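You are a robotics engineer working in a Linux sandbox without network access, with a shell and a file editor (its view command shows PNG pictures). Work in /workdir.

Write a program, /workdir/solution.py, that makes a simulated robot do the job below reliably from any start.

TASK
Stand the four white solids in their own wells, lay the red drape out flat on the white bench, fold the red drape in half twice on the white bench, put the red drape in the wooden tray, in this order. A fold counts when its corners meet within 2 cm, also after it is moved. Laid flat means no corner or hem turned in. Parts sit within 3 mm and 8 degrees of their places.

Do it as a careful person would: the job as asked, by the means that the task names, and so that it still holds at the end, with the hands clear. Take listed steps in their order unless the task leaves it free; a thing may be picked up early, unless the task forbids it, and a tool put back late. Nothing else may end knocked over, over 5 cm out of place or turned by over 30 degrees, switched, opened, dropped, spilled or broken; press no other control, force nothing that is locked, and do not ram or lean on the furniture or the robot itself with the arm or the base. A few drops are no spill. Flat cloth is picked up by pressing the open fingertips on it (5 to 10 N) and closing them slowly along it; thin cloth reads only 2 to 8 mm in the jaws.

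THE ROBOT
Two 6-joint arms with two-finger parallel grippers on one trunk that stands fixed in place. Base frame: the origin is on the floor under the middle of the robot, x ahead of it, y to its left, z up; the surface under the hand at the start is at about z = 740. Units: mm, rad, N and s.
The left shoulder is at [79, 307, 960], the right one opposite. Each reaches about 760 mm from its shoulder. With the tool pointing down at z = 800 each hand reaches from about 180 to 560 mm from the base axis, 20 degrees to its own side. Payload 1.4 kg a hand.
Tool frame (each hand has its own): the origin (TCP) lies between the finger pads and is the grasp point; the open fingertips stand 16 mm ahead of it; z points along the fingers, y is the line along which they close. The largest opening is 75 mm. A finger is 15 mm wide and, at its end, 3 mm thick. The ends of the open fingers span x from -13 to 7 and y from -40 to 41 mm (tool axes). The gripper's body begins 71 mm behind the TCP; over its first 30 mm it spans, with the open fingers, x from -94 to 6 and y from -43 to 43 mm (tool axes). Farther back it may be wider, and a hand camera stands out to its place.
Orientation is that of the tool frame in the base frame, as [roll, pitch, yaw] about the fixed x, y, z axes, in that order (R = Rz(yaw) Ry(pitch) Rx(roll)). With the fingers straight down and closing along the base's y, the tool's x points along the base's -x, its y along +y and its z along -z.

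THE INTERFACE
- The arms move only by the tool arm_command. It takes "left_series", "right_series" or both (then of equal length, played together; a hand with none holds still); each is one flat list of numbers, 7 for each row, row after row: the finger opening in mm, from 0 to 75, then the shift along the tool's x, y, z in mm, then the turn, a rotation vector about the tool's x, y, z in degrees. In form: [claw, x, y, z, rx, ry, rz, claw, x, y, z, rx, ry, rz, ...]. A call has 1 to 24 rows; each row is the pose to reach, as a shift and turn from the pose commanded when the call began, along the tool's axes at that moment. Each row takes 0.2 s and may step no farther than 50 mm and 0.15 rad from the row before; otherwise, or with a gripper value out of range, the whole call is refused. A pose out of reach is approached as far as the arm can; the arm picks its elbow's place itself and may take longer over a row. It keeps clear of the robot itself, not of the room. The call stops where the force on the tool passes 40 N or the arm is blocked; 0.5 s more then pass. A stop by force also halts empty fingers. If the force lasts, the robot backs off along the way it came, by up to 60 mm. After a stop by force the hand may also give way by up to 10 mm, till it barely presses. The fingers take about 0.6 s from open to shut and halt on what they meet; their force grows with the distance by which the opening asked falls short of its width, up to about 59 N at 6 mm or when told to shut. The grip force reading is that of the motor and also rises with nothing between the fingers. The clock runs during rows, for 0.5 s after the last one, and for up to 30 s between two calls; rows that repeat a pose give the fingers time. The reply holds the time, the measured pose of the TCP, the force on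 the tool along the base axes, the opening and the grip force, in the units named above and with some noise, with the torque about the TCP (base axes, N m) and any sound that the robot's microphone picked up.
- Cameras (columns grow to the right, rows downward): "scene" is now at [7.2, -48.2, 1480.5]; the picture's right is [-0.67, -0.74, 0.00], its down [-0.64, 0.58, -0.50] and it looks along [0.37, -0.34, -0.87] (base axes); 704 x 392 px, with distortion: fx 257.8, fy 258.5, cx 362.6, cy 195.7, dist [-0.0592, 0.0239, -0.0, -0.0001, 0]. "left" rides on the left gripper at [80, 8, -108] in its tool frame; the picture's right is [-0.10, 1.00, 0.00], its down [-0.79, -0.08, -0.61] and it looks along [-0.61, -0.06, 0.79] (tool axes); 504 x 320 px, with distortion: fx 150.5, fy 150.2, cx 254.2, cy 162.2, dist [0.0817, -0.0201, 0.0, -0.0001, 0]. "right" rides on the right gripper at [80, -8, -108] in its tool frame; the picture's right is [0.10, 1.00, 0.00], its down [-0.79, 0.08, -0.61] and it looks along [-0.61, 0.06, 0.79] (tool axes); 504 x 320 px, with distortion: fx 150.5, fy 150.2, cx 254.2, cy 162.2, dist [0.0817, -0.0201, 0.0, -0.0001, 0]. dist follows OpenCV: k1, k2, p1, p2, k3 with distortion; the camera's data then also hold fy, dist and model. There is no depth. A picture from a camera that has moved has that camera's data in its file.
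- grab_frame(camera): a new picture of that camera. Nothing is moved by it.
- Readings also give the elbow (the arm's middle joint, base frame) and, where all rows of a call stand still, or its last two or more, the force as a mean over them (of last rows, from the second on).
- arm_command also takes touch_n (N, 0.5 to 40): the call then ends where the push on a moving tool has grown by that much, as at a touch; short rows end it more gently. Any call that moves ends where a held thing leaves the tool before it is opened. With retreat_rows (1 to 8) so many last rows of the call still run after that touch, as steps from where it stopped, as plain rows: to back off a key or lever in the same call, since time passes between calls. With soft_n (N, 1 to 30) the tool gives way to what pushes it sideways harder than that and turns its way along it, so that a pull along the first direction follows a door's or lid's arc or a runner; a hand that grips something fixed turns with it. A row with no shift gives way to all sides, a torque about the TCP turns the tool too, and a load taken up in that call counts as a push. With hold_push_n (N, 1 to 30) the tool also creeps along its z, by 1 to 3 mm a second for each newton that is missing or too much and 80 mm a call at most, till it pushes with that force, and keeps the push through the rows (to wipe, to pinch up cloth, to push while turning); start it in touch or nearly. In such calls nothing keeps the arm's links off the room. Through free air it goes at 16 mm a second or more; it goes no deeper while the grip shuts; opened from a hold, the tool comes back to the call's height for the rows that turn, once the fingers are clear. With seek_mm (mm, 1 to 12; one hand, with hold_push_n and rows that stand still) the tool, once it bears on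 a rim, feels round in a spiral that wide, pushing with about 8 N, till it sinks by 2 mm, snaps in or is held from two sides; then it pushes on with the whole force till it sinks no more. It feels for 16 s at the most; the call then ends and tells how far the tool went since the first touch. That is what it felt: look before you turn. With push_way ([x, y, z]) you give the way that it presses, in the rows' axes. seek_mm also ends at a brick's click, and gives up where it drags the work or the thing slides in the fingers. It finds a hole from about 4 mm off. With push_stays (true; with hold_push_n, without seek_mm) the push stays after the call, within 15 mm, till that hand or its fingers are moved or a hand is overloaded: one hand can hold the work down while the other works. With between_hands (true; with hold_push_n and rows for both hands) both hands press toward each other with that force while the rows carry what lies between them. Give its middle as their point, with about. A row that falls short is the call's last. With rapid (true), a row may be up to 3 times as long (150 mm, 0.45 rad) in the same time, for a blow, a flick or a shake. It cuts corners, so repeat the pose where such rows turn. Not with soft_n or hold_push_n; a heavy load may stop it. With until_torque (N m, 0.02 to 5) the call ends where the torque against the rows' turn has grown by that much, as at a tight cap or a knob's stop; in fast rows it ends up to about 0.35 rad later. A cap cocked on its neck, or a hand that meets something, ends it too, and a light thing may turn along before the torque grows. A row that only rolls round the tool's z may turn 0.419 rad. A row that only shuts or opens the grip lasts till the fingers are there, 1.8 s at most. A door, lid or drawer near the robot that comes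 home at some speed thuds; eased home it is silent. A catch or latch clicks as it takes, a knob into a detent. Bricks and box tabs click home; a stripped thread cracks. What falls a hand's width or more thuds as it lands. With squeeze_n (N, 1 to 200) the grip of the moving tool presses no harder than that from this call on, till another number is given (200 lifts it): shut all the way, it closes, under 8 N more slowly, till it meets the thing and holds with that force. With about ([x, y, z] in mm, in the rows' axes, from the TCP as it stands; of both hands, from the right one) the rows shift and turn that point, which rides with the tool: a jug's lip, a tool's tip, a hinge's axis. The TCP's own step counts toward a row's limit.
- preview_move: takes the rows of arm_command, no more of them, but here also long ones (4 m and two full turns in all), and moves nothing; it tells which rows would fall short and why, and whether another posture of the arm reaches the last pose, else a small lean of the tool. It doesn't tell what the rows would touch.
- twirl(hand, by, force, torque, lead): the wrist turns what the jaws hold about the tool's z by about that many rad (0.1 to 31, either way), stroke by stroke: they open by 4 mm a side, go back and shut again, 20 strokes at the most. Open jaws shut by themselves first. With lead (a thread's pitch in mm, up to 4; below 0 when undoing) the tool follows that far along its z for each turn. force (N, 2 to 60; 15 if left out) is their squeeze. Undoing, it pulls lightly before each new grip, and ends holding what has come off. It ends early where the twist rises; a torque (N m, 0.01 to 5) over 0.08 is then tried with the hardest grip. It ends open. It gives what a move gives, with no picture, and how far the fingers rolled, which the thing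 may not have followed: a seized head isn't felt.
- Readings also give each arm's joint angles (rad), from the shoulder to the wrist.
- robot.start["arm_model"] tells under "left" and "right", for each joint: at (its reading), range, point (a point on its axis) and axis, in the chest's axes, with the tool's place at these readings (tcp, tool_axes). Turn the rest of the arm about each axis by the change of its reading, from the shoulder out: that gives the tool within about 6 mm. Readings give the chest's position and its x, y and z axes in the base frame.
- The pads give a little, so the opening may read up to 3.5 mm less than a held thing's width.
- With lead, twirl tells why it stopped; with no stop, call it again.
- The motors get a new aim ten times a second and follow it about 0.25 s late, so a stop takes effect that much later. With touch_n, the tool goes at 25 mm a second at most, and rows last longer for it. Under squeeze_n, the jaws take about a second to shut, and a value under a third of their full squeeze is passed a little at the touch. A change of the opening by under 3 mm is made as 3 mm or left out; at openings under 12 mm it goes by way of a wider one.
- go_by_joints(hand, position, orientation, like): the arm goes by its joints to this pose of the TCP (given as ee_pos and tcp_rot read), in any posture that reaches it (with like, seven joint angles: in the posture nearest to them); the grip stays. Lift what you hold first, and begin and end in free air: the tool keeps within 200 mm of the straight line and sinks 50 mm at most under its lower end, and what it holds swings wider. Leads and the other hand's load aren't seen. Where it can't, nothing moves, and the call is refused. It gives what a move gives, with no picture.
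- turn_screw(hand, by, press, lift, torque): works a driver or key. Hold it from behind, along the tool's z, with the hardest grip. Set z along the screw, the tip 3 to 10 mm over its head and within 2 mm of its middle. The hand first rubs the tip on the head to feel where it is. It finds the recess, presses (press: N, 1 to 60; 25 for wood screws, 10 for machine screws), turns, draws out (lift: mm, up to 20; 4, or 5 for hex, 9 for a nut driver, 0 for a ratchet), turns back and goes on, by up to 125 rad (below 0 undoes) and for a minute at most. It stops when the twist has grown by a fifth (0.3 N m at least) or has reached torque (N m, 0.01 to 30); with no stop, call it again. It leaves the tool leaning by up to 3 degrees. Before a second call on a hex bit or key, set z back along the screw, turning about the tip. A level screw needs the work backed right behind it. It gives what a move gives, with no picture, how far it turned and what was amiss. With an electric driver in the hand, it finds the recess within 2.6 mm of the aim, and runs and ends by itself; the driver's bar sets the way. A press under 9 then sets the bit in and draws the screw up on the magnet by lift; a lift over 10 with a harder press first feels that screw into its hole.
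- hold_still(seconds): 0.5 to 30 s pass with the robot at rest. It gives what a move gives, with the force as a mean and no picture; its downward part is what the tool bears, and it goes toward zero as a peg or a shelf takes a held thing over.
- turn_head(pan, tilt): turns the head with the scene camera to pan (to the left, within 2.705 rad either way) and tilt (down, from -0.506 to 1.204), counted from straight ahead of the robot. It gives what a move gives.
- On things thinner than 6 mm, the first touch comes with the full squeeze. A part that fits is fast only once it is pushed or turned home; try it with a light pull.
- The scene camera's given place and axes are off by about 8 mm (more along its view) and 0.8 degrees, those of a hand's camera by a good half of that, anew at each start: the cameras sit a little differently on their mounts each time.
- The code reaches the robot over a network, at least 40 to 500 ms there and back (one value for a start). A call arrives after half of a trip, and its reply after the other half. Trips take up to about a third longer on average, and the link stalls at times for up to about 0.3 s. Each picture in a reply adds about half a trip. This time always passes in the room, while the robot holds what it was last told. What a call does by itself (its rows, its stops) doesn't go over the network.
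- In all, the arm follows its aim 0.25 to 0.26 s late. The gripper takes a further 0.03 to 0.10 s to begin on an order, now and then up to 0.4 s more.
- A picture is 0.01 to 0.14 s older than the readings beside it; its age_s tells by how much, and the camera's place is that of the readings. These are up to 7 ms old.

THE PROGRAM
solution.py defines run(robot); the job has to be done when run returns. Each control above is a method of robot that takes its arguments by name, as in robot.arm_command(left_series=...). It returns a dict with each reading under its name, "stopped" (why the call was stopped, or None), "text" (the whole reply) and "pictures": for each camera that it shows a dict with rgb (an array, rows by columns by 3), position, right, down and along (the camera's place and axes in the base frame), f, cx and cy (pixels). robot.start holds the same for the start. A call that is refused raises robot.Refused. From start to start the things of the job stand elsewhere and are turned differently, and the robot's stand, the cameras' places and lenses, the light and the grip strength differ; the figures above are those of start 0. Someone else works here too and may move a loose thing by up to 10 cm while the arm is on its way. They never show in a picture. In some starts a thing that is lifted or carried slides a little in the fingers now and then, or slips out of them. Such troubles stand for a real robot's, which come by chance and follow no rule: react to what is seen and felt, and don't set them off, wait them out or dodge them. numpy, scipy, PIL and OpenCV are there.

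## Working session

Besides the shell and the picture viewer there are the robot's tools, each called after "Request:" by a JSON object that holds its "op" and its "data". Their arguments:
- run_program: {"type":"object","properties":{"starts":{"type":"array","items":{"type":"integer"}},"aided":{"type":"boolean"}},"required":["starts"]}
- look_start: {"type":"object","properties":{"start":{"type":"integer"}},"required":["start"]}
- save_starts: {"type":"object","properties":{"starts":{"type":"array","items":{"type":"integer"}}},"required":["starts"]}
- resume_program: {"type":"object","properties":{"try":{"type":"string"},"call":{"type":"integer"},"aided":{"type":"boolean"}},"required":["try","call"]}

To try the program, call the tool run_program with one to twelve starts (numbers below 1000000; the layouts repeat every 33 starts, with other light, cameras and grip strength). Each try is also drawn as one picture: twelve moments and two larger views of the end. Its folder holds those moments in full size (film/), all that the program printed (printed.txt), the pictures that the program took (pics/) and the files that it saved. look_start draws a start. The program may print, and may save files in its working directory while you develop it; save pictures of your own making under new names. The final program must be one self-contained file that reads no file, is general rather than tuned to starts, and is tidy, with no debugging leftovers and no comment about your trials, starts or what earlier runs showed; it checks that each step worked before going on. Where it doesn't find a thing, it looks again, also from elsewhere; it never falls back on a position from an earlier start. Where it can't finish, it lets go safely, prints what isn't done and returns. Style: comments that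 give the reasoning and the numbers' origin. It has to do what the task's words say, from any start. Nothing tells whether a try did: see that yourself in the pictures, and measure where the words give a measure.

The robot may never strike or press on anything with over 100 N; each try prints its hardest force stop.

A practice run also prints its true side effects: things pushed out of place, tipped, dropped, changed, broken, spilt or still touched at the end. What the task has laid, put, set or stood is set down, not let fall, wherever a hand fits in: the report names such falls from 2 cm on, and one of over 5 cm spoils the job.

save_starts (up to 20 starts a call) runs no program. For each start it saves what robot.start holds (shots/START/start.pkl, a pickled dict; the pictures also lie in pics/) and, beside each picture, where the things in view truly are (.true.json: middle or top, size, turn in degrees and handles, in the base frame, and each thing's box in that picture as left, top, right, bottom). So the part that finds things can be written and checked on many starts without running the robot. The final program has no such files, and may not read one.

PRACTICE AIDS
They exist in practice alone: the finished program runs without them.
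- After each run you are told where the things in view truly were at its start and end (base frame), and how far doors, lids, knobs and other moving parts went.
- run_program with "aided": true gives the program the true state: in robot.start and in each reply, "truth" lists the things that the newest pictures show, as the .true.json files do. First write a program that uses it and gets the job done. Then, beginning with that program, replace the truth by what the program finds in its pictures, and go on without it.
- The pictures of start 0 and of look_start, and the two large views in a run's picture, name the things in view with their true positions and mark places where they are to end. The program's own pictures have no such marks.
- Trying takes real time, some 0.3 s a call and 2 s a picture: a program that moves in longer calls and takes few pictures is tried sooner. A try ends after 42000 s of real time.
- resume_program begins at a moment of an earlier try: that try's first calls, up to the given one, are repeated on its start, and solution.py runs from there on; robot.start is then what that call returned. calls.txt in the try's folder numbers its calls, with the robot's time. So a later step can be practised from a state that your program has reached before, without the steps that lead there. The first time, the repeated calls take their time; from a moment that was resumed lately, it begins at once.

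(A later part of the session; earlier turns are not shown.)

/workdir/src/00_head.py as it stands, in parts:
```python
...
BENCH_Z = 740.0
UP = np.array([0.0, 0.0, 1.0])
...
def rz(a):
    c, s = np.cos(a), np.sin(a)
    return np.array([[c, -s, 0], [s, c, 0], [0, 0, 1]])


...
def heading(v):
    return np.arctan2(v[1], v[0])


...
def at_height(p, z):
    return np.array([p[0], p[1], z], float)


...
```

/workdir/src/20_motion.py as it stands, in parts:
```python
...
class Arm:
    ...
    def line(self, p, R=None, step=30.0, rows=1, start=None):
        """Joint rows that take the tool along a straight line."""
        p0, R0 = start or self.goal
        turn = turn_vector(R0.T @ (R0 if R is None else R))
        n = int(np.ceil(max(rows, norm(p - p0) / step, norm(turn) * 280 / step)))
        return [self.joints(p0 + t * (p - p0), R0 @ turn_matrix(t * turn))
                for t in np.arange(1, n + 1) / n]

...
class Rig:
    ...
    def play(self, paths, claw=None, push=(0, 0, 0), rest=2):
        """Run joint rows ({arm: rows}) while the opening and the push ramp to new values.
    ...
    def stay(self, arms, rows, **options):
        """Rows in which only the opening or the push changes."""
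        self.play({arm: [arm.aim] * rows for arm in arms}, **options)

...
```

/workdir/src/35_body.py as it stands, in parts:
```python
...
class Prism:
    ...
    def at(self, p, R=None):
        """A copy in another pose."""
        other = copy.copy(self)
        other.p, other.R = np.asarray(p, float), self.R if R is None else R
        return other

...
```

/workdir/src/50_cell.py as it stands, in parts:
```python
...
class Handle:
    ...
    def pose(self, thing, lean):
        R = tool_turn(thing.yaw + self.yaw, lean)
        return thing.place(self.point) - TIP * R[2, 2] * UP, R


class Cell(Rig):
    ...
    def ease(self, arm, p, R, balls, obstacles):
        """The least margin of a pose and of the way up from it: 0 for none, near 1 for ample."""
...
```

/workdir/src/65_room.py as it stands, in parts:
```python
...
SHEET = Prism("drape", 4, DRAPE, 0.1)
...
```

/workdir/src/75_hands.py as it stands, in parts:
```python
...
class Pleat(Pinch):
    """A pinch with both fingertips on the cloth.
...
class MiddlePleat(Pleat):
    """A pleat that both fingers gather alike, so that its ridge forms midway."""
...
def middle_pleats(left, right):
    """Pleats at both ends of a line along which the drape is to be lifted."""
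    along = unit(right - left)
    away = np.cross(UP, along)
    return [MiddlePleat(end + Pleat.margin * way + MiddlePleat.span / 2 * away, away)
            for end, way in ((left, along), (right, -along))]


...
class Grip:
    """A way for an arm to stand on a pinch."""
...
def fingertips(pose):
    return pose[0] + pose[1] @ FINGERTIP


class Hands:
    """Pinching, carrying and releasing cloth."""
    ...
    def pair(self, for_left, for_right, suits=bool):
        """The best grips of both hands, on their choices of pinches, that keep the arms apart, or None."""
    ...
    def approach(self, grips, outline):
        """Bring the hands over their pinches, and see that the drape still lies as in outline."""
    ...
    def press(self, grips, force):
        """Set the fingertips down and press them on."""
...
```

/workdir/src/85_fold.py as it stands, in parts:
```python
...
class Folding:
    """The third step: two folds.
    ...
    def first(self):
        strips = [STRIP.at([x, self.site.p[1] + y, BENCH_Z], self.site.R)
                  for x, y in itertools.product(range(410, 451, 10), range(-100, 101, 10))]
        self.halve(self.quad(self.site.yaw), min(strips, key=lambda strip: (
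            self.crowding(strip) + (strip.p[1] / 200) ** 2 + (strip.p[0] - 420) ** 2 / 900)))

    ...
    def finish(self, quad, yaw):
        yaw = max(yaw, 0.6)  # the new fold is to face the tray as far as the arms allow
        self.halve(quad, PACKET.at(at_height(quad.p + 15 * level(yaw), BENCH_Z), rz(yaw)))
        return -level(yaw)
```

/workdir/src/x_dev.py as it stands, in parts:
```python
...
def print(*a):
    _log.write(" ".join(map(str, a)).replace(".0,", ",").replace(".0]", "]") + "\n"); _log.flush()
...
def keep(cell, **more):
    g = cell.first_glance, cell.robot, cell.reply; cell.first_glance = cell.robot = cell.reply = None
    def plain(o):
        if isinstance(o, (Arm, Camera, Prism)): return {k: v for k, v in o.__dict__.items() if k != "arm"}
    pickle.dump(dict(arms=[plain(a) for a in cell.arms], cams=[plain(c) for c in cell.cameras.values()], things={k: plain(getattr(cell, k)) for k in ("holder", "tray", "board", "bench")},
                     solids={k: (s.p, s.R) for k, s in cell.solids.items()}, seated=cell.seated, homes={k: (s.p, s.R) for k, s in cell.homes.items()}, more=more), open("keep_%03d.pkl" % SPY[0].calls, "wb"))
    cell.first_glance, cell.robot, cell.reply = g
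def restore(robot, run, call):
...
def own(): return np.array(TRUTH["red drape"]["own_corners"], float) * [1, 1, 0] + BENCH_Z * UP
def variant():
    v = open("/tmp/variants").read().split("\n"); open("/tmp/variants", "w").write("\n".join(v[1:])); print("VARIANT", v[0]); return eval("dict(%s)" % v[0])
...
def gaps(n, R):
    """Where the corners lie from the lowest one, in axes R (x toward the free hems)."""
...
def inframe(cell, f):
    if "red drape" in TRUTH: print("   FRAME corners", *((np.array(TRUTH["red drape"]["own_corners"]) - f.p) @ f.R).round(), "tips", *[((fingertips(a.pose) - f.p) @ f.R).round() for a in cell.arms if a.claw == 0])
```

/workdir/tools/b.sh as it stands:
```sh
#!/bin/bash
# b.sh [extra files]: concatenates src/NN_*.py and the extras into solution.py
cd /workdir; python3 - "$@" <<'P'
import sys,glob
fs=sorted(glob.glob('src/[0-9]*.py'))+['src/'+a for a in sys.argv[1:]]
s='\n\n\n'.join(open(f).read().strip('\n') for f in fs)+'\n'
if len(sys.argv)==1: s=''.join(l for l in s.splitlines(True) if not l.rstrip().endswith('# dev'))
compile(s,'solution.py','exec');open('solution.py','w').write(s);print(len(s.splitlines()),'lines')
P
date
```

```bash
cd /workdir && cat runs/084_start5/log.txt | cut -c1-220; cat tools/top.py tools/zoom.py; python3 tools/zoom.py 3 520 110 runs/084_start5/dbg_*.pkl
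```

```text
VARIANT run="082_start5",call=212,do="ft"
   refind holder 0.88 vs truth [-0.3  3.2  2.1] tilt 0/0
   refind tray 0.88 None
   quad [410.   83.9] len [391.9 195.1 392.4 195.1] blunt [1.4 4.7 4.3 5. ] waves [6.6 1.7 3.8 4.4] area 0.486
   FRAME corners [202. -96.   1.] [198. -98.   1.] [-195.  -99.    2.] [-194.  -93.    1.] tips [-208.  564.  224.] [-665. -286.  226.]
   agreement 1.00 left [392.5 167.1] [-62.  20.] 0.39 MiddlePleat
   agreement 0.99 right [469.8  23.5] [-62. -15.] 0.38 MiddlePleat
   hover [-3.9  1.4 -2.9] [-0.4 -1.5 -1.3]
   pressed left [-5.8  2.5 -1.7] [-0.4  1.4 12.4]
   pressed right [-1.9 -2.9 -2. ] [ 0.5 -0.5  9.6]
   shut left [-2.5  2.1 -1.8] [ 0.3  1.2 11.6]
   shut right [-0.6 -0.8 -2.4] [-1.6 -1.1 10.1]
   widths [2.2, 2.5] call 225
   FRAME corners [ 172. -113.    1.] [ 168. -112.    2.] [-160. -109.    2.] [-170.  -98.    1.] tips [ 3. 81. 19.] [  0. -82.  19.]
   lack 0.00 [  0.   0.   0.  24. -35.  -9.]
   lack 0.00 [  0.   0.   0.  24. -36.  -9.]
   stretch 187 171
   FRAME corners [ 156. -102.   22.] [ 153. -104.   36.] [ 137. -104.   32.] [137. -87.  20.] tips [151.  87. 205.] [147. -85. 201.]
   refind holder 0.88 vs truth [-0.3  3.2  2.1] tilt 0/0
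   refind tray 0.88 vs truth [-3.   1.6  1.5] tilt 0/0
   quad [427.   76.2] len [197.8 200.6 193.5 200.9] blunt [7.5 6.8 8.9 7.6] waves [1.5 1.6 3.3 2.5] area 0.247
DRAPE folded [[559, 36, 741], [555, 34, 742], [540, 27, 741], [550, 50, 741]] open 0.26 top 759.0 call 237 real 187
   FRAME corners [  81. -124.    1.] [  76. -123.    2.] [  60. -120.    1.] [  81. -107.    1.] tips
GAPS2 [-21.   3.   0.] [ 0. 17.  0.] [-4.  1.  1.] worst 25 xy 25
   refind holder 0.88 vs truth [-0.3  3.3  2.1] tilt 0/0
   refind tray 0.88 vs truth [-2.9  1.6  1.5] tilt 0/0
   quad [426.9  76.1] len [193.4 201.2 198.  200.6] blunt [9.1 7.7 7.6 6.9] waves [3.7 2.6 1.4 1.6] area 0.247
DRAPE stow [[559, 36, 741], [555, 34, 742], [540, 27, 741], [550, 50, 741]] open 0.26 top 759.0 call 238 real 188
GAPS3 [-21.   3.   0.] [ 0. 17.  0.] [-4.  1.  1.] worst 25 xy 25
   beyond 538
shift tray [22. 88.] 6 0.96 right [137. -35.  -2.] 5.0 0 call 238
   refind tray 0.83 vs truth [-1.  -0.2  1.5] tilt 0/0
   width 4.7
   refind tray 0.84 vs truth [-2.9  1.3  1.3] tilt 0/0
   agreement 0.96 right [371.2  45. ] [118.   0.] 0.41 Pinch
   pressed right [-2.8 -2.1 -1.8] [-2.6 -3.9  9.7]
   shut right [-7.8 -7.  -1. ] [-7.4 -6.5  8.3]
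   widths [2.5] call 261
   refind tray 0.49 vs truth [-0.7  2.2  1.7] tilt 0/0
GAPS3 [-21.   3.   0.] [-1. 16.  0.] [-12.   1.   1.] worst 24 xy 24
   stow 1.53 right turn -27 by spine 1.0
GAPS3 [-2. 13.  0.] [ 8. 24.  0.] [13.  6.  1.] worst 25 xy 25
   refind holder 0.88 vs truth [-0.3  3.2  2.1] tilt 0/0
   refind tray 0.84 vs truth [-1.3  2.   1.1] tilt 0/0
   quad [ 345.5 -198. ] len [209.4 188.6 144.3 215.6] blunt [13.2  6.6  3.8  6.5] waves [5.1 3.3 6.  6.7] area 0.229
DRAPE stow [[461, -254, 747], [448, -262, 746], [445, -249, 746], [454, -237, 746]] open 0.24 top 793.0 call 271 real 303
GAPS3 [-1. 13.  0.] [ 9. 24.  0.] [14.  6.  1.] worst 26 xy 26
   beyond 142
   agreement 1.00 right [ 295.5 -223.2] [-86.   0.] 0.39 Pinch
   pressed right [-7.1 -1.7  3.3] [-4.4 -3.4 27.3]
   shut right [-9.  -0.9  5. ] [-5.3 -0.9 19.4]
   widths [2.8] call 281
   refind tray 0.68 vs truth [-1.   2.   1.5] tilt 0/0
GAPS3 [-1. 12.  0.] [ 9. 23.  0.] [14.  5.  1.] worst 25 xy 25
   stow -0.34 right turn -3 by spine 1.0
GAPS3 [ 2. 13.  0.] [13. 23.  0.] [16.  5.  2.] worst 26 xy 26
   refind holder 0.88 vs truth [-0.3  3.2  2.1] tilt 0/0
   refind tray 0.90 vs truth [-1.   2.2  1.2] tilt 0/0
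   quad [ 327.4 -210.7] len [206.9 196.1 170.3 203. ] blunt [12.7  5.1  6.3  1. ] waves [ 4.5  4.2 10.4  4.6] area 0.241
DRAPE stow [[441, -282, 748], [425, -288, 746], [426, -275, 746], [436, -264, 746]] open 0.25 top 785.0 call 290 real 398
GAPS3 [ 2. 13.  0.] [13. 23.  0.] [16.  5.  2.] worst 26 xy 26
   beyond 132
real 398
"""top.py cols px half files: rectified views from above round the drape (x up, y left), true corners as dots"""
import sys
exec(open('/workdir/tools/lib.py').read())
cols,px,half=map(int,sys.argv[1:4]); ims=[]
for f in sys.argv[4:]:
    v,_,_,T=load_dbg(f[:-4]+'.pkl'); o=np.array(T['red drape']['own_corners'],float) if 'red drape' in T else None
    P=Outline(v).points; c=(P.max(0)+P.min(0))/2
    g=np.linspace(half,-half,px); G=np.dstack([*np.meshgrid(g,g,indexing='ij'),np.zeros((px,px))])+c
    im=np.uint8(np.clip(sample(v.colour,v.project(G))[...,::-1],0,1.15)**.8*225).copy()
    for i,p in enumerate(o if o is not None else []): cv2.circle(im,tuple(int(x) for x in ((c-p)[[1,0]]/half+1)*px/2),2,[(0,255,0),(255,0,0),(0,255,255),(255,255,0)][i],-1)
    cv2.putText(im,f.split('start')[1].replace('dbg_','')[:-4],(3,12),0,.4,(0,90,0)); ims.append(im)
ims+=[np.zeros_like(ims[0])]*(-len(ims)%cols)
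cv2.imwrite('/workdir/v/a.png',np.vstack([np.hstack(ims[i:i+cols]) for i in range(0,len(ims),cols)]))
"""zoom.py cols px half files: the camera's own view, cropped round the true corners"""
import sys
exec(open('/workdir/tools/lib.py').read())
cols,px,half=map(int,sys.argv[1:4]); ims=[]
for f in sys.argv[4:]:
    v,_,_,T=load_dbg(f[:-4]+'.pkl'); o=np.array(T['red drape']['own_corners'],float)
    c=v.project(np.array(T['red drape']['centre'],float)[None])[0]; k=px/(2*half)
    im=cv2.warpAffine(np.uint8(np.clip(v.colour[...,::-1],0,1.1)**.7*235),np.array([[k,0,px/2-k*c[0]],[0,k,px/2-k*c[1]]]),(px,px),flags=cv2.INTER_CUBIC)
    for i,u in enumerate(v.project(o)): cv2.circle(im,tuple(int(x) for x in (u-c)*k+px/2),2,[(0,255,0),(255,0,0),(0,255,255),(255,255,0)][i],-1)
    cv2.putText(im,f.split('start')[1].replace('dbg_','')[:-4],(3,12),0,.4,(0,160,0)); ims.append(im)
ims+=[np.zeros_like(ims[0])]*(-len(ims)%cols)
cv2.imwrite('/workdir/v/a.png',np.vstack([np.hstack(ims[i:i+cols]) for i in range(0,len(ims),cols)]))
```

View /workdir/v/a.png

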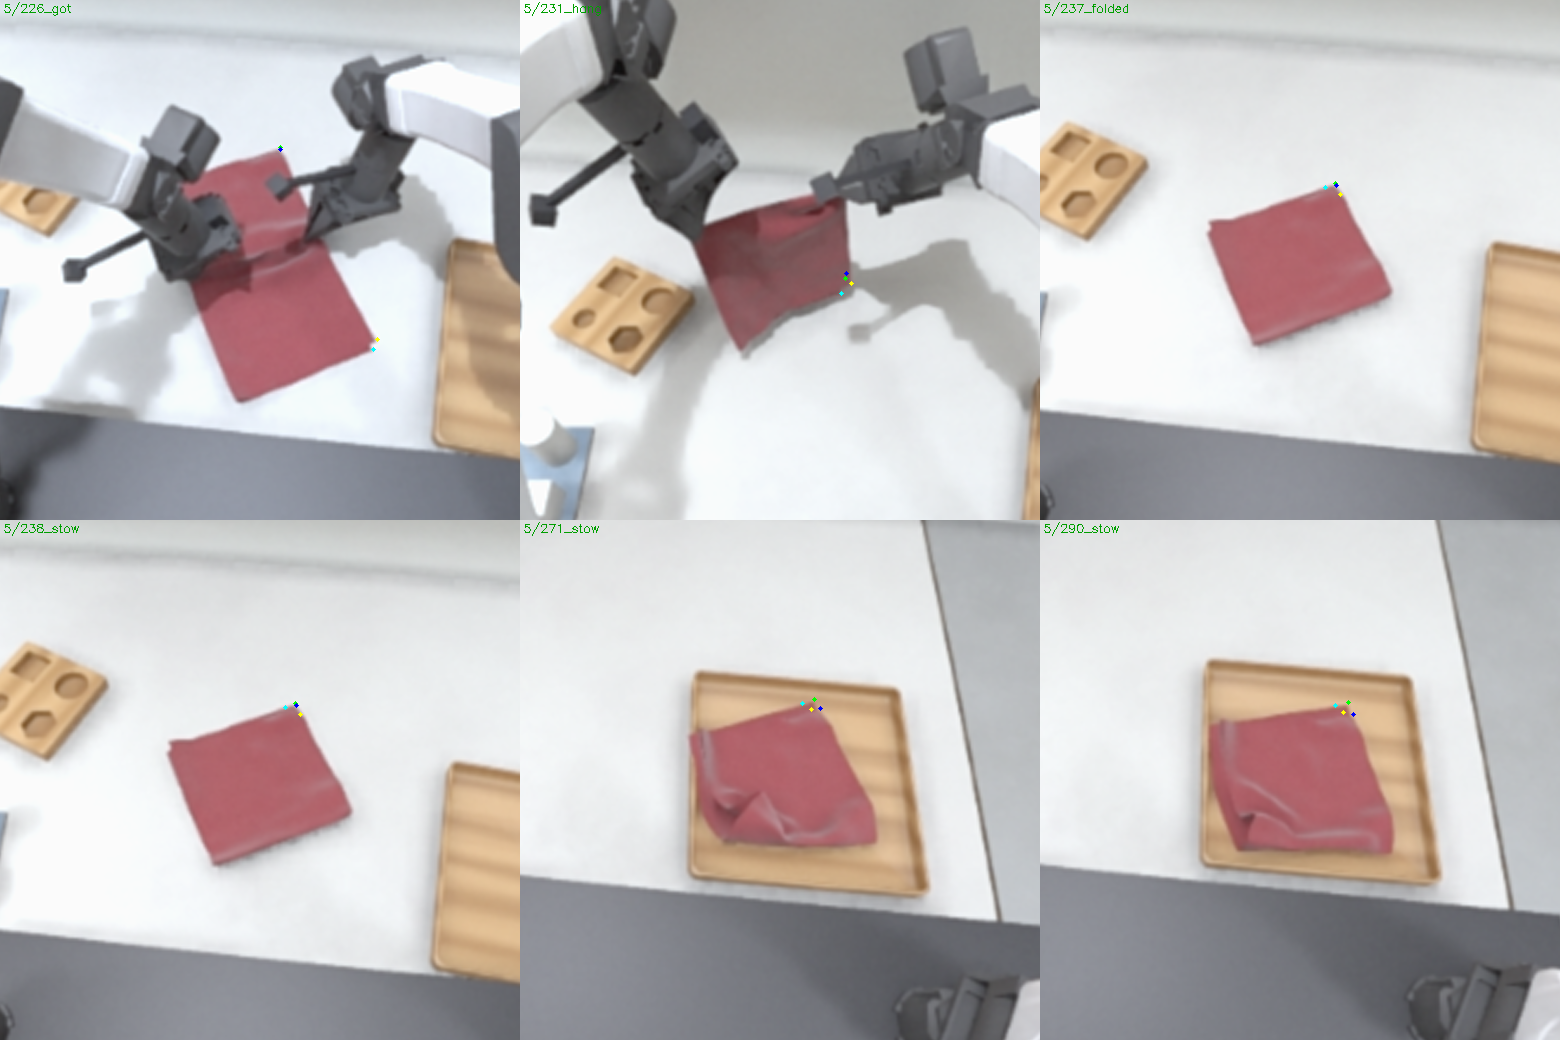

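```bash
cd /workdir && cp -r src old/src_ctx13
cat > src/x_run.py <<'E'


class Enough(Exception): pass
def main(robot):
    v = variant(); exec(v.get("x", ""), globals())
    c, more = restore(robot, v["run"], v["call"])
    hands = Hands(c); f = Folding(hands, SHEET.at(*more["site"]))
    if "middles" not in more:
        quad = f.quad(more["yaw"]); grips = hands.pair(*zip(middle_pleats(*quad.middles[::2]))); hands.approach(grips, quad.outline)
        return keep(c, **more, middles=quad.middles, p=quad.p, grips=[(g.yaw, g.lean) for g in grips])
    MiddlePleat.span, Pleat.margin, force, ease = v["span"], v.get("margin", 16), v.get("force", 7), v.get("ease")
    away = middle_pleats(*more["middles"][::2])[0].way
    class quad: middles, p, outline = more["middles"] + v.get("off", 0) * away, more["p"], None
    frame = SHEET.at(at_height(quad.p, BENCH_Z), rz(heading(away))); o0 = own()
    def log(tag): print("  %-6s" % tag, *((own() - o0) @ frame.R)[:, :2].round(), "tips", *[((fingertips(a.pose) - frame.p) @ frame.R).round() for a in c.arms], [a.width for a in c.arms])
    def take(grips, outline):
        hands.press(grips, force); log("press")
        for g in grips: hands.held[g.arm] = g
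        if ease:
            c.stay(c.arms, 6, push=-force * UP, claw=ease[0], rest=1); log("part")
            c.play({g.arm: g.arm.line(*g.pose(ease[1]), rows=2) for g in grips}, push=-ease[2] * UP, rest=1); log("eased")
            c.stay(c.arms, 3, push=-ease[2] * UP, claw=0.0)
        else:
            c.stay(c.arms, 10, push=-force * UP, claw=0.0)
        log("shut")
        c.play({g.arm: g.arm.line(*g.pose(15, shut=True), 7) for g in grips}); log("lift")
    def release(toward, *a): gaps(2, rz(heading(-toward))); inframe(c, frame.at(frame.p, rz(heading(-toward)))); raise Enough
    hands.take, hands.release, c.look = take, release, lambda *a: None
    globals()["show"] = lambda *a: None
    hands.pair = lambda *ps: [Grip(arm, p[0], *yl) for arm, p, yl in zip(c.arms, ps, more["grips"])]
    try: f.finish(quad, more["yaw"])
    except Enough: pass
E
tools/b.sh x_dev.py x_run.py; echo 'run="082_start5",call=212' > /tmp/variants; grep -E "FRAME|GAPS|widths" runs/082_start5/log.txt | tail -14 | cut -c1-170; cat src/50_cell.py
```

```text
2916 lines
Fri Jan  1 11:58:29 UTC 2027
   FRAME corners [-185.  199.    1.] [189. 194.   1.] [ 199. -195.    1.] [-192. -196.    1.] tips [-543.  359.  247.] [-417. -601.  226.]
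   widths [1.9, 1.9] call 183
   FRAME corners [-164.  203.    1.] [178. 192.   1.] [ 180. -199.    1.] [-172. -194.    1.] tips [ 10. 181.  18.] [   3. -181.   17.]
   FRAME corners [123. 194.  32.] [124. 185.  39.] [ 133. -195.   34.] [ 121. -194.   36.] tips [126. 188. 213.] [ 118. -188.  213.]
   FRAME corners [ 87. 199.   1.] [ 89. 196.   1.] [  96. -192.    2.] [  90. -191.    1.] tips
GAPS1 [ 2. -4.  0.] [ 6. -1.  1.] worst 6
GAPS1 [ 3. -3.  0.] [ 6. -0.  1.] worst 6
   FRAME corners [202. -95.   1.] [198. -98.   1.] [-195. -100.    2.] [-194.  -93.    1.] tips [-209.  564.  224.] [-664. -287.  226.]
   widths [1.9, 2.5] call 227
   FRAME corners [ 170. -114.    1.] [ 167. -113.    2.] [-152. -118.    1.] [-174. -100.    1.] tips [ 2. 79. 18.] [ -0. -80.  18.]
   FRAME corners [ 123. -103.   28.] [ 119. -105.   45.] [ 109. -109.   40.] [109. -88.  21.] tips [115.  87. 210.] [111. -84. 206.]
   FRAME corners [  82. -115.    1.] [  76. -117.    1.] [   5. -112.    1.] [  83. -102.    1.] tips
GAPS2 [-6. -2.  0.] [-77.   3.   0.] [ 0. 13.  0.] worst 78 xy 78
GAPS3 [-6. -2.  0.] [-77.   3.   0.] [ 0. 13.  0.] worst 78 xy 78
# ------------------------------------------------------------------- survey

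LEANS = sorted(np.radians(np.arange(-55, 56, 5)), key=abs)
EASY = 0.25  # the least ease at which a grip is tried


def find_bench(views, middle, yaws):
    """The bench's top, searched for round a guess of its middle."""
    cells = np.mgrid[-90:91:5, -210:211:5, 0:1].reshape(3, -1).T
    best = -np.inf, None
    for yaw in yaws:
        bench, shifts = BENCH.at(at_height(middle, BENCH.p[2]), rz(yaw)), cells @ rz(yaw).T
        scores = solid_score(bench, views, shifts=shifts, blur=1.2)
        if scores.max() > best[0]:
            best = scores.max(), bench.at(bench.p + shifts[scores.argmax()])
    return fit_solid(best[1], views, spread=(15, 15, 0, 0, 0, 0.05), reaches=(2, 2))


def find_furnishing(view):
    """The holder, the tray and the board in a scene view; None for what it doesn't show."""
    wood, bare = (from_above(view, m, HOLDER.p[2]) for m in (view.wood, view.white & (view.grey > 0.45)))
    holder, holder_seen = find_square(HOLDER, wood - bare, bare - 2 * wood)
    wood[holder.gap(MAP + holder.p * UP) < 30] = 0
    tray, tray_seen = find_square(TRAY, wood - bare / 2, -wood)
    blue = from_above(view, view.blue, BOARD.p[2])
    board, board_seen = find_square(BOARD, blue, -blue)
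    # The robot may hide most of the tray, and the solids half of the board.
    return (holder if holder_seen > 0.5 else None, tray if tray_seen > 0.04 else None,
            board if board_seen > 0.15 else None)


def find_heap(view):
    """A box round the drape, as an obstacle; None if the view doesn't show it."""
    red = np.uint8(from_above(view, view.red, BENCH_Z + 15) > 0.5)
    count, labels, stats, _ = cv2.connectedComponentsWithStats(cv2.morphologyEx(red, cv2.MORPH_OPEN, disc(3)))
    if count < 2:
        return None
    cells = MAP[labels == 1 + stats[1:, cv2.CC_STAT_AREA].argmax()]
    middle, (across, length), angle = cv2.minAreaRect(cells[:, :2].copy())
    # Its skirts are low, so the box is a little smaller than its outline.
    box = Prism("drape", 4, 0.85 * across, 65.0, top=65.0, length=0.85 * length)
    return box.at(at_height(middle, box.rest_z), rz(np.radians(angle)))


def room_round(thing, others):
    """The least gap, seen from above, between a thing and the others; below zero where they overlap."""
    def beyond(a, b):
        return (((b.place(b.corners) - a.p) @ a.R @ a.faces.T).min(0) - a.depths).max()

    return min(max(beyond(thing, other), beyond(other, thing)) for other in others)


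def spread_out(arm, poses, count):
    """So many of the poses, as unlike in their joint angles as can be, in a short order."""
    joints = np.array([arm.joints(*pose) for pose in poses]).reshape(-1, 6)
    weighted = joints * [1.5, 1, 1, 1, 1, 0.7]
    chosen = [0][:len(poses)]
    while len(chosen) < min(count, len(poses)):
        chosen.append(norm(weighted[:, None] - weighted[chosen]).min(1).argmax())
    return [poses[i] for i in sorted(chosen, key=lambda i: joints[i, 5], reverse=arm.aim[5] > 0)]


class Handle:
    """A grip on the holder or the tray: the fingertips' place and the hand's yaw in the thing's axes."""

    def __init__(self, point, yaw, width):
        self.point, self.yaw, self.width, self.opening = point, yaw, width, width + 24

    def pose(self, thing, lean):
        R = tool_turn(thing.yaw + self.yaw, lean)
        return thing.place(self.point) - TIP * R[2, 2] * UP, R


class Cell(Rig):
    """The robot with its cameras, and what it knows of the bench."""

    def __init__(self, robot):
        super().__init__(robot)
        self.cameras = {arm: Camera(arm.hand, robot.start, arm) for arm in self.arms}
        self.cameras[None] = Camera("scene", robot.start)
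        self.holder = self.tray = self.board = self.bench = self.heap = None
        self.solids, self.seated, self.vacated = {}, set(), []
        self.homes = {}  # where the things stood that have been shifted out of the way
        self.first_glance = None
        self.chance = np.random.default_rng(0)

    def look(self, arm=None):
        """A view from an arm's hand, or from the head."""
        camera = self.cameras[arm]
        return View(camera, self.robot.grab_frame(camera=camera.name)["pictures"][camera.name])

    def wall_gap(self, centres, radii):
        """Clearance of balls from the bench's back edge, where the wall is."""
        return (self.bench.across / 2 - (centres - self.bench.p) @ self.bench.R[:, 0] - radii).min()

    def edge_gap(self, points):
        """How far points lie inside the bench's outline."""
        return (self.bench.depths - (points - self.bench.p) @ self.bench.R @ self.bench.faces.T).min(-1)

    def nearest_arm(self, p):
        return min(self.arms, key=lambda arm: norm(p - arm.shoulder))

    def obstacles(self, but=None):
        things = [self.holder, self.tray, self.board, self.heap, *self.solids.values()]
        return [thing for thing in things if thing and (not but or thing.name != but.name)]

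    def ease(self, arm, p, R, balls, obstacles):
        """The least margin of a pose and of the way up from it: 0 for none, near 1 for ample."""
        if R[2, 2] > -0.4 or norm(p - arm.shoulder) > 780:
            return -9.0
        margin = arm.leeway(p, R) / 0.2
        if margin > 0:
            centres, radii = p + balls[:, :3] @ R.T, balls[:, 3]
            # The farther back on the hand, the less exactly its place is known.
            ample = 6 + 0.08 * norm(balls[:, :3])
            margin = min(1.0, margin, arm.leeway(p + LIFT * UP, R) / 0.2, self.wall_gap(centres, radii) / 40,
                         ((centres[:, 2] - BENCH_Z - radii) / ample).min())
            for thing in obstacles:
                gap = ((thing.gap(centres) - radii) / ample).min()
                margin = min(margin, 0.8 + gap / 5 if thing is self.heap else gap)  # the drape may be brushed
        # Of equals, take an upright hand with its wrist little rolled.
        return margin - 0.3 * (1 + R[2, 2]) - 0.02 * abs(arm.joints(p, R)[5])

    def viewpoints(self, arm, target, nearest, count):
        """Poses in free air that show target above the fingertips, from as near as the arm gets."""
        azimuth, poses = heading(target - arm.shoulder), []
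        for distance in np.linspace(nearest, 480, 1500):
            lean, slant, roll, aside, more = self.chance.uniform(
                [-0.15, -0.45, -1.5, -0.2, 0], [0.75, 0.45, 1.5, 0.2, 70])
            R = rz(azimuth) @ ry(-lean) @ rx(slant) @ tool_turn(roll)
            p = target - R @ ((distance + more) * unit([-0.29, aside, 1]) + self.cameras[arm].mount[0])
            centres, radii = p + OPEN_HAND[:, :3] @ R.T, OPEN_HAND[:, 3]
            if ((centres[:, 2] - radii).min() > CLEAR_Z and self.wall_gap(centres, radii) > 90
                    and arm.leeway(p, R) > 0.1):
                poses.append((p, R))
                if len(poses) == 5 * count:
                    break
        return spread_out(arm, poses, count)

    def inspect(self, arm, target, nearest, count):
        """Views of target from several sides."""
        views = []
        self.park([other for other in self.arms if other is not arm])
        for pose in self.viewpoints(arm, target, nearest, count):
            try:
                self.travel(arm, *pose, claw=OPEN, rest=3)
            except Stopped as trouble:
                print(f"Looking from where the {arm.hand} arm stopped: {trouble}")
            views.append(self.look(arm))
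        return views

    def overview(self):
        """Scene views, with the head turned if need be, till holder, tray and board are found."""
        pan, tilt = self.robot.start["head pan, tilt"]
        views, things = [], [None] * 3
        for turn in (0.0, 0.45, -0.45):
            if turn:
                self.note(self.robot.turn_head(pan=pan + turn, tilt=tilt))
            views.append(self.look())
            things = [old or new for old, new in zip(things, find_furnishing(views[-1]))]
            if all(things):
                self.holder, self.tray, self.board = things
                return views
        raise Failed("the holder, the tray and the parts board are not all to be seen")

    def survey(self):
        """Find the furnishing and calibrate the cameras and arms on it."""
        self.park(self.arms)
        views = self.overview()
        self.holder = with_wells_turned_right(self.holder, views)
        # The board and the tray stand toward the bench's two ends, along its front.
        back = heading(self.board.p - self.tray.p) - np.pi / 2
        self.bench = find_bench(views, (self.board.p + self.tray.p) / 2 + 190 * level(back),
                                back + np.radians(np.arange(-22, 22)))
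        for arm in self.arms:
            arm.wall = self.bench.R[:, 0], self.bench.R[:, 0] @ self.bench.p + self.bench.across / 2
        for arm in (self.right, self.left):
            targets = sorted([(self.holder.p, 230), (self.tray.p, 340)],
                             key=lambda target: norm(target[0] - arm.shoulder))
            for target, count in zip(targets, (5, 4)):
                views += self.inspect(arm, *target, count)
        calibrate(views, [self.holder, self.tray])
        self.bench = find_bench(views, self.bench.p, self.bench.yaw + np.radians([-1, 0, 1]))
        self.first_glance = self.glance()

    def refind(self, thing, view, hiding=()):
        """Take the holder's or the tray's pose from a view, if that shows it."""
        seated = [self.solids[name] for name in self.seated]
        found = refind_wood(thing, view, seated + list(hiding))
        if found:
            self.note_moved(thing, found)
        return bool(found)

    def note_moved(self, thing, to):
        for name in self.seated if thing is self.holder else ():
            self.solids[name] = self.solids[name].within(thing.p, thing.R).carried_by(to.p, to.R)
        thing.p, thing.R = to.p, to.R

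    def glance(self):
        """A view from the head with the arms out of the way; notes what has been moved."""
        self.park(self.arms)
        view = self.look()
        for arm in self.arms:
            view.mask_arm(arm)
        self.heap = find_heap(view)
        for thing in (self.holder, self.tray):
            found = refind_wood(thing, view, [self.solids[name] for name in self.seated])
            if found and norm(found.p - thing.p) > 12:
                self.note_moved(thing, found)
        return view

    def neighbours(self, thing):
        """What stays where it is when the holder or the tray is shifted."""
        return [other for other in self.obstacles(but=thing) if thing.gap(at_height(other.p, thing.p[2])) > 0]

    def handles(self, thing):
        """Where the holder or the tray can be gripped, in its own axes: fingertip place, yaw, width."""
        sides = np.arange(4) * np.pi / 2
        if thing is self.tray:
            walls = [(rz(side) @ [along, 137, -2], side, 5.0) for side in sides for along in range(-105, 106, 35)]
        else:
            # The wall between an empty well and the outside, or a seated solid that can't turn in its well.
            walls = [(centre + rz(side) @ [0, 29, -10], side, 16.0)
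                     for name, (centre, _) in WELLS.items() if name not in self.seated
                     for side in sides if centre @ rz(side)[:, 1] > 0]
            walls += [(WELLS[shape.name][0] + 10 * UP, yaw, shape.across)
                      for shape in (CUBE, HEXAGON) if shape.name in self.seated
                      for yaw in np.arange(shape.sides // 2) * 2 * np.pi / shape.sides]
        return [Handle(point, yaw + flip, width) for point, yaw, width in walls for flip in (0, np.pi)]

    def shift_plan(self, thing, goal):
        """The ease, arm, handle and lean of the easiest way to slide the holder or the tray to goal."""
        best, fixed = (-np.inf,), self.neighbours(thing)
        for arm, handle in itertools.product(self.arms, self.handles(thing)):
            balls = hand_balls(handle.opening)
            balls = balls[balls[:, 2] < 0]  # the fingertips go into the thing
            near = [other for other in self.obstacles() if other is thing or other.gap(thing.place(handle.point)) > 0]
            lever = norm(np.cross(thing.R @ handle.point, unit(goal.p - thing.p)))
            for lean in LEANS:
                ease = np.inf
                for body, obstacles in ((thing, near), (goal, fixed), (goal.at((thing.p + goal.p) / 2), fixed)):
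                    if ease > best[0]:
                        ease = min(ease, self.ease(arm, *handle.pose(body, lean), balls, obstacles) - lever / 600)
                best = max(best, (ease, arm, handle, lean), key=first)
        return best

    def shift(self, thing, goal):
        """Slide the holder or the tray along the bench to goal."""
        self.homes.setdefault(thing.name, thing.at(thing.p))
        for _ in range(5):
            if norm(thing.p - goal.p) < 12 and abs(wrap(thing.yaw - goal.yaw)) < 0.15:
                return
            ease, arm, handle, lean = self.shift_plan(thing, goal)
            print("shift", thing.name, (goal.p - thing.p)[:2], round(np.degrees(wrap(goal.yaw - thing.yaw))), "%.2f" % ease, arm.hand, handle.point, handle.width, round(np.degrees(lean)), "call", SPY[0].calls)  # dev
            if ease < -0.1:
                break
            try:
                self.slide(thing, goal, arm, handle, lean)
            except Stopped as trouble:
                print(f"Shifting the {thing.name} was stopped: {trouble}")
                self.let_go([arm], handle.opening)
                self.glance()
        raise Failed(f"the {thing.name} could not be shifted")

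    def slide(self, thing, goal, arm, handle, lean):
        """One try at shifting; it ends early if the thing is not where it was."""
        self.park([other for other in self.arms if other is not arm])
        self.travel(arm, *handle.pose(thing.raised(LIFT), lean), claw=handle.opening, rest=3)
        before = thing.p
        if not self.refind(thing, self.look(arm)) or norm(thing.p - before) > 20:
            self.refind(thing, self.glance())
            if norm(thing.p - before) > 12:
                return
            self.travel(arm, *handle.pose(thing.raised(LIFT), lean), rest=0)
        self.move(arm, *handle.pose(thing.raised(28), lean), step=15)
        self.settle([arm])
        self.move(arm, *handle.pose(thing, lean), step=6, rest=1)
        self.stay([arm], 4, claw=0.0)
        print("   width", arm.width)  # dev
        if abs(arm.width - handle.width) < 3 + 0.3 * handle.width:
            held = thing.within(*arm.pose)
            self.move(arm, *handle.pose(goal.raised(1), lean), step=8)
            self.settle([arm], within=6)
            if arm.width > handle.width / 4:
                self.note_moved(thing, goal.at(at_height(held.carried_by(*arm.pose).p, thing.p[2])))
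        self.let_go([arm], handle.opening - 8)
        if not self.refind(thing, self.look(arm)):
            self.refind(thing, self.glance())
```

Request:
{"op": "resume_program", "data": {"try": "082_start5", "call": 212, "aided": true}}

```text
start 5: the program ran to its end; ended at 421 s after 6 calls; force stops 0; side effects: drape tray was pushed out of place; picture: runs/085_start5/film.png
truly, at the start (base frame, mm): wooden holder middle [525.0, 409.0, 752.0], turned 157.0 degrees; white cube middle [226.0, 429.0, 770.0], turned -84.0 degrees; white cylinder middle [306.0, 437.0, 783.0], turned -84.0 degrees; white six-sided prism middle [318.0, 531.0, 779.0], turned -72.0 degrees; white ball middle [217.0, 512.0, 774.0], turned -84.0 degrees; red drape middle [380.0, 161.0, 762.0], its own corners [[400.0, 188.0, 740.0], [295.0, 250.0, 741.0], [379.0, 95.0, 741.0], [499.0, 101.0, 743.0]], 23% lying open; white bench top [496.0, 140.0, 740.0], turned 90.0 degrees; drape tray top [319.0, -105.0, 745.0], turned -96.0 degrees; wooden tray middle [319.0, -105.0, 754.0], turned -96.0 degrees; parts board middle [261.0, 475.0, 747.0], turned -84.0 degrees
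truly, at the end (base frame, mm): wooden holder middle [525.0, 409.0, 752.0], turned 157.0 degrees; white cube middle [226.0, 429.0, 770.0], turned -84.0 degrees; white cylinder middle [306.0, 437.0, 783.0], turned -84.0 degrees; red drape middle [414.0, 79.0, 742.0], its own corners [[633.0, 95.0, 741.0], [631.0, 91.0, 741.0], [285.0, -96.0, 742.0], [283.0, -90.0, 741.0]], 51% lying open; white bench top [496.0, 140.0, 740.0], turned 90.0 degrees; drape tray top [320.0, -306.0, 745.0], turned -95.0 degrees; parts board middle [261.0, 475.0, 747.0], turned -84.0 degrees; wooden tray middle [320.0, -306.0, 754.0], turned -95.0 degrees
```

```bash
cd /workdir && ls runs/085_start5 | grep keep; P='run="085_start5",call=218'; cat > /tmp/variants <<E
$P,span=38
$P,span=48,ease=(20,2,0)
$P,span=72
$P,span=72,ease=(24,2,0)
$P,span=48,force=3
E
```

```text
keep_218.pkl
```

Request:
{"op": "resume_program", "data": {"try": "085_start5", "call": 218, "aided": true}}

```text
start 5: the program ran to its end; ended at 439 s after 11 calls; force stops 0; side effects: drape tray was pushed out of place; drape is still touched; picture: runs/086_start5/film.png
truly, at the start (base frame, mm): wooden holder middle [525.0, 409.0, 752.0], turned 157.0 degrees; white cube middle [226.0, 429.0, 770.0], turned -84.0 degrees; white cylinder middle [306.0, 437.0, 783.0], turned -84.0 degrees; white six-sided prism middle [318.0, 531.0, 779.0], turned -72.0 degrees; white ball middle [217.0, 512.0, 774.0], turned -84.0 degrees; red drape middle [380.0, 161.0, 762.0], its own corners [[400.0, 188.0, 740.0], [295.0, 250.0, 741.0], [379.0, 95.0, 741.0], [499.0, 101.0, 743.0]], 23% lying open; white bench top [496.0, 140.0, 740.0], turned 90.0 degrees; drape tray top [319.0, -105.0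, 745.0], turned -96.0 degrees; wooden tray middle [319.0, -105.0, 754.0], turned -96.0 degrees; parts board middle [261.0, 475.0, 747.0], turned -84.0 degrees
truly, at the end (base frame, mm): wooden holder middle [525.0, 409.0, 752.0], turned 157.0 degrees; white cube middle [226.0, 429.0, 770.0], turned -84.0 degrees; white cylinder middle [306.0, 437.0, 783.0], turned -84.0 degrees; white six-sided prism middle [318.0, 531.0, 779.0], turned -72.0 degrees; white ball middle [217.0, 512.0, 774.0], turned -84.0 degrees; red drape middle [430.0, 61.0, 763.0], its own corners [[628.0, 97.0, 742.0], [562.0, 7.0, 741.0], [444.0, -109.0, 758.0], [291.0, -89.0, 741.0]], 44% lying open; white bench top [496.0, 140.0, 740.0], turned 90.0 degrees; drape tray top [320.0, -306.0, 745.0], turned -95.0 degrees; parts board middle [261.0, 475.0, 747.0], turned -84.0 degrees; wooden tray middle [320.0, -306.0, 754.0], turned -95.0 degrees
```

Request:
{"op": "resume_program", "data": {"try": "085_start5", "call": 218, "aided": true}}

```text
start 5: the program ran to its end; ended at 451 s after 14 calls; force stops 0; side effects: drape tray was pushed out of place; drape is still touched; picture: runs/087_start5/film.png
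truly, at the start (base frame, mm): wooden holder middle [525.0, 409.0, 752.0], turned 157.0 degrees; white cube middle [226.0, 429.0, 770.0], turned -84.0 degrees; white cylinder middle [306.0, 437.0, 783.0], turned -84.0 degrees; white six-sided prism middle [318.0, 531.0, 779.0], turned -72.0 degrees; white ball middle [217.0, 512.0, 774.0], turned -84.0 degrees; red drape middle [380.0, 161.0, 762.0], its own corners [[400.0, 188.0, 740.0], [295.0, 250.0, 741.0], [379.0, 95.0, 741.0], [499.0, 101.0, 743.0]], 23% lying open; white bench top [496.0, 140.0, 740.0], turned 90.0 degrees; drape tray top [319.0, -105.0, 745.0], turned -96.0 degrees; wooden tray middle [319.0, -105.0, 754.0], turned -96.0 degrees; parts board middle [261.0, 475.0, 747.0], turned -84.0 degrees
truly, at the end (base frame, mm): wooden holder middle [525.0, 409.0, 752.0], turned 157.0 degrees; red drape middle [424.0, 112.0, 748.0], its own corners [[548.0, 170.0, 741.0], [551.0, 42.0, 741.0], [546.0, 54.0, 741.0], [469.0, 139.0, 741.0]], 31% lying open; white bench top [496.0, 140.0, 740.0], turned 90.0 degrees; drape tray top [320.0, -306.0, 745.0], turned -95.0 degrees; wooden tray middle [320.0, -306.0, 754.0], turned -95.0 degrees; parts board middle [261.0, 475.0, 747.0], turned -84.0 degrees
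```

Request:
{"op": "resume_program", "data": {"try": "085_start5", "call": 218, "aided": true}}

```text
start 5: the program ran to its end; ended at 453 s after 12 calls; force stops 0; side effects: drape tray was pushed out of place; drape is still touched; picture: runs/088_start5/film.png
truly, at the start (base frame, mm): wooden holder middle [525.0, 409.0, 752.0], turned 157.0 degrees; white cube middle [226.0, 429.0, 770.0], turned -84.0 degrees; white cylinder middle [306.0, 437.0, 783.0], turned -84.0 degrees; white six-sided prism middle [318.0, 531.0, 779.0], turned -72.0 degrees; white ball middle [217.0, 512.0, 774.0], turned -84.0 degrees; red drape middle [380.0, 161.0, 762.0], its own corners [[400.0, 188.0, 740.0], [295.0, 250.0, 741.0], [379.0, 95.0, 741.0], [499.0, 101.0, 743.0]], 23% lying open; white bench top [496.0, 140.0, 740.0], turned 90.0 degrees; drape tray top [319.0, -105.0, 745.0], turned -96.0 degrees; wooden tray middle [319.0, -105.0, 754.0], turned -96.0 degrees; parts board middle [261.0, 475.0, 747.0], turned -84.0 degrees
truly, at the end (base frame, mm): wooden holder middle [525.0, 409.0, 752.0], turned 157.0 degrees; red drape middle [418.0, 75.0, 746.0], its own corners [[564.0, 72.0, 742.0], [555.0, 52.0, 741.0], [522.0, 22.0, 741.0], [535.0, 49.0, 741.0]], 25% lying open; white bench top [496.0, 140.0, 740.0], turned 90.0 degrees; drape tray top [320.0, -306.0, 745.0], turned -95.0 degrees; wooden tray middle [320.0, -306.0, 754.0], turned -95.0 degrees; parts board middle [261.0, 475.0, 747.0], turned -84.0 degrees
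```

Request:
{"op": "resume_program", "data": {"try": "085_start5", "call": 218, "aided": true}}

```text
start 5: the program ran to its end; ended at 463 s after 14 calls; force stops 0; side effects: drape tray was pushed out of place; drape is still touched; picture: runs/089_start5/film.png
truly, at the start (base frame, mm): wooden holder middle [525.0, 409.0, 752.0], turned 157.0 degrees; white cube middle [226.0, 429.0, 770.0], turned -84.0 degrees; white cylinder middle [306.0, 437.0, 783.0], turned -84.0 degrees; white six-sided prism middle [318.0, 531.0, 779.0], turned -72.0 degrees; white ball middle [217.0, 512.0, 774.0], turned -84.0 degrees; red drape middle [380.0, 161.0, 762.0], its own corners [[400.0, 188.0, 740.0], [295.0, 250.0, 741.0], [379.0, 95.0, 741.0], [499.0, 101.0, 743.0]], 23% lying open; white bench top [496.0, 140.0, 740.0], turned 90.0 degrees; drape tray top [319.0, -105.0, 745.0], turned -96.0 degrees; wooden tray middle [319.0, -105.0, 754.0], turned -96.0 degrees; parts board middle [261.0, 475.0, 747.0], turned -84.0 degrees
truly, at the end (base frame, mm): wooden holder middle [525.0, 409.0, 752.0], turned 157.0 degrees; red drape middle [419.0, 79.0, 748.0], its own corners [[565.0, 71.0, 743.0], [556.0, 53.0, 741.0], [516.0, 32.0, 741.0], [511.0, 43.0, 740.0]], 26% lying open; white bench top [496.0, 140.0, 740.0], turned 90.0 degrees; drape tray top [320.0, -306.0, 745.0], turned -95.0 degrees; wooden tray middle [320.0, -306.0, 754.0], turned -95.0 degrees; parts board middle [261.0, 475.0, 747.0], turned -84.0 degrees
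```

Request:
{"op": "resume_program", "data": {"try": "085_start5", "call": 218, "aided": true}}

```text
start 5: the program ran to its end; ended at 458 s after 12 calls; force stops 0; side effects: drape tray was pushed out of place; drape is still touched; picture: runs/090_start5/film.png
truly, at the start (base frame, mm): wooden holder middle [525.0, 409.0, 752.0], turned 157.0 degrees; white cube middle [226.0, 429.0, 770.0], turned -84.0 degrees; white cylinder middle [306.0, 437.0, 783.0], turned -84.0 degrees; white six-sided prism middle [318.0, 531.0, 779.0], turned -72.0 degrees; white ball middle [217.0, 512.0, 774.0], turned -84.0 degrees; red drape middle [380.0, 161.0, 762.0], its own corners [[400.0, 188.0, 740.0], [295.0, 250.0, 741.0], [379.0, 95.0, 741.0], [499.0, 101.0, 743.0]], 23% lying open; white bench top [496.0, 140.0, 740.0], turned 90.0 degrees; drape tray top [319.0, -105.0, 745.0], turned -96.0 degrees; wooden tray middle [319.0, -105.0, 754.0], turned -96.0 degrees; parts board middle [261.0, 475.0, 747.0], turned -84.0 degrees
truly, at the end (base frame, mm): wooden holder middle [525.0, 409.0, 752.0], turned 157.0 degrees; red drape middle [428.0, 73.0, 746.0], its own corners [[564.0, 43.0, 741.0], [553.0, 34.0, 742.0], [545.0, 26.0, 741.0], [547.0, 34.0, 741.0]], 26% lying open; white bench top [496.0, 140.0, 740.0], turned 90.0 degrees; drape tray top [320.0, -306.0, 745.0], turned -95.0 degrees; wooden tray middle [320.0, -306.0, 754.0], turned -95.0 degrees; parts board middle [261.0, 475.0, 747.0], turned -84.0 degrees
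```

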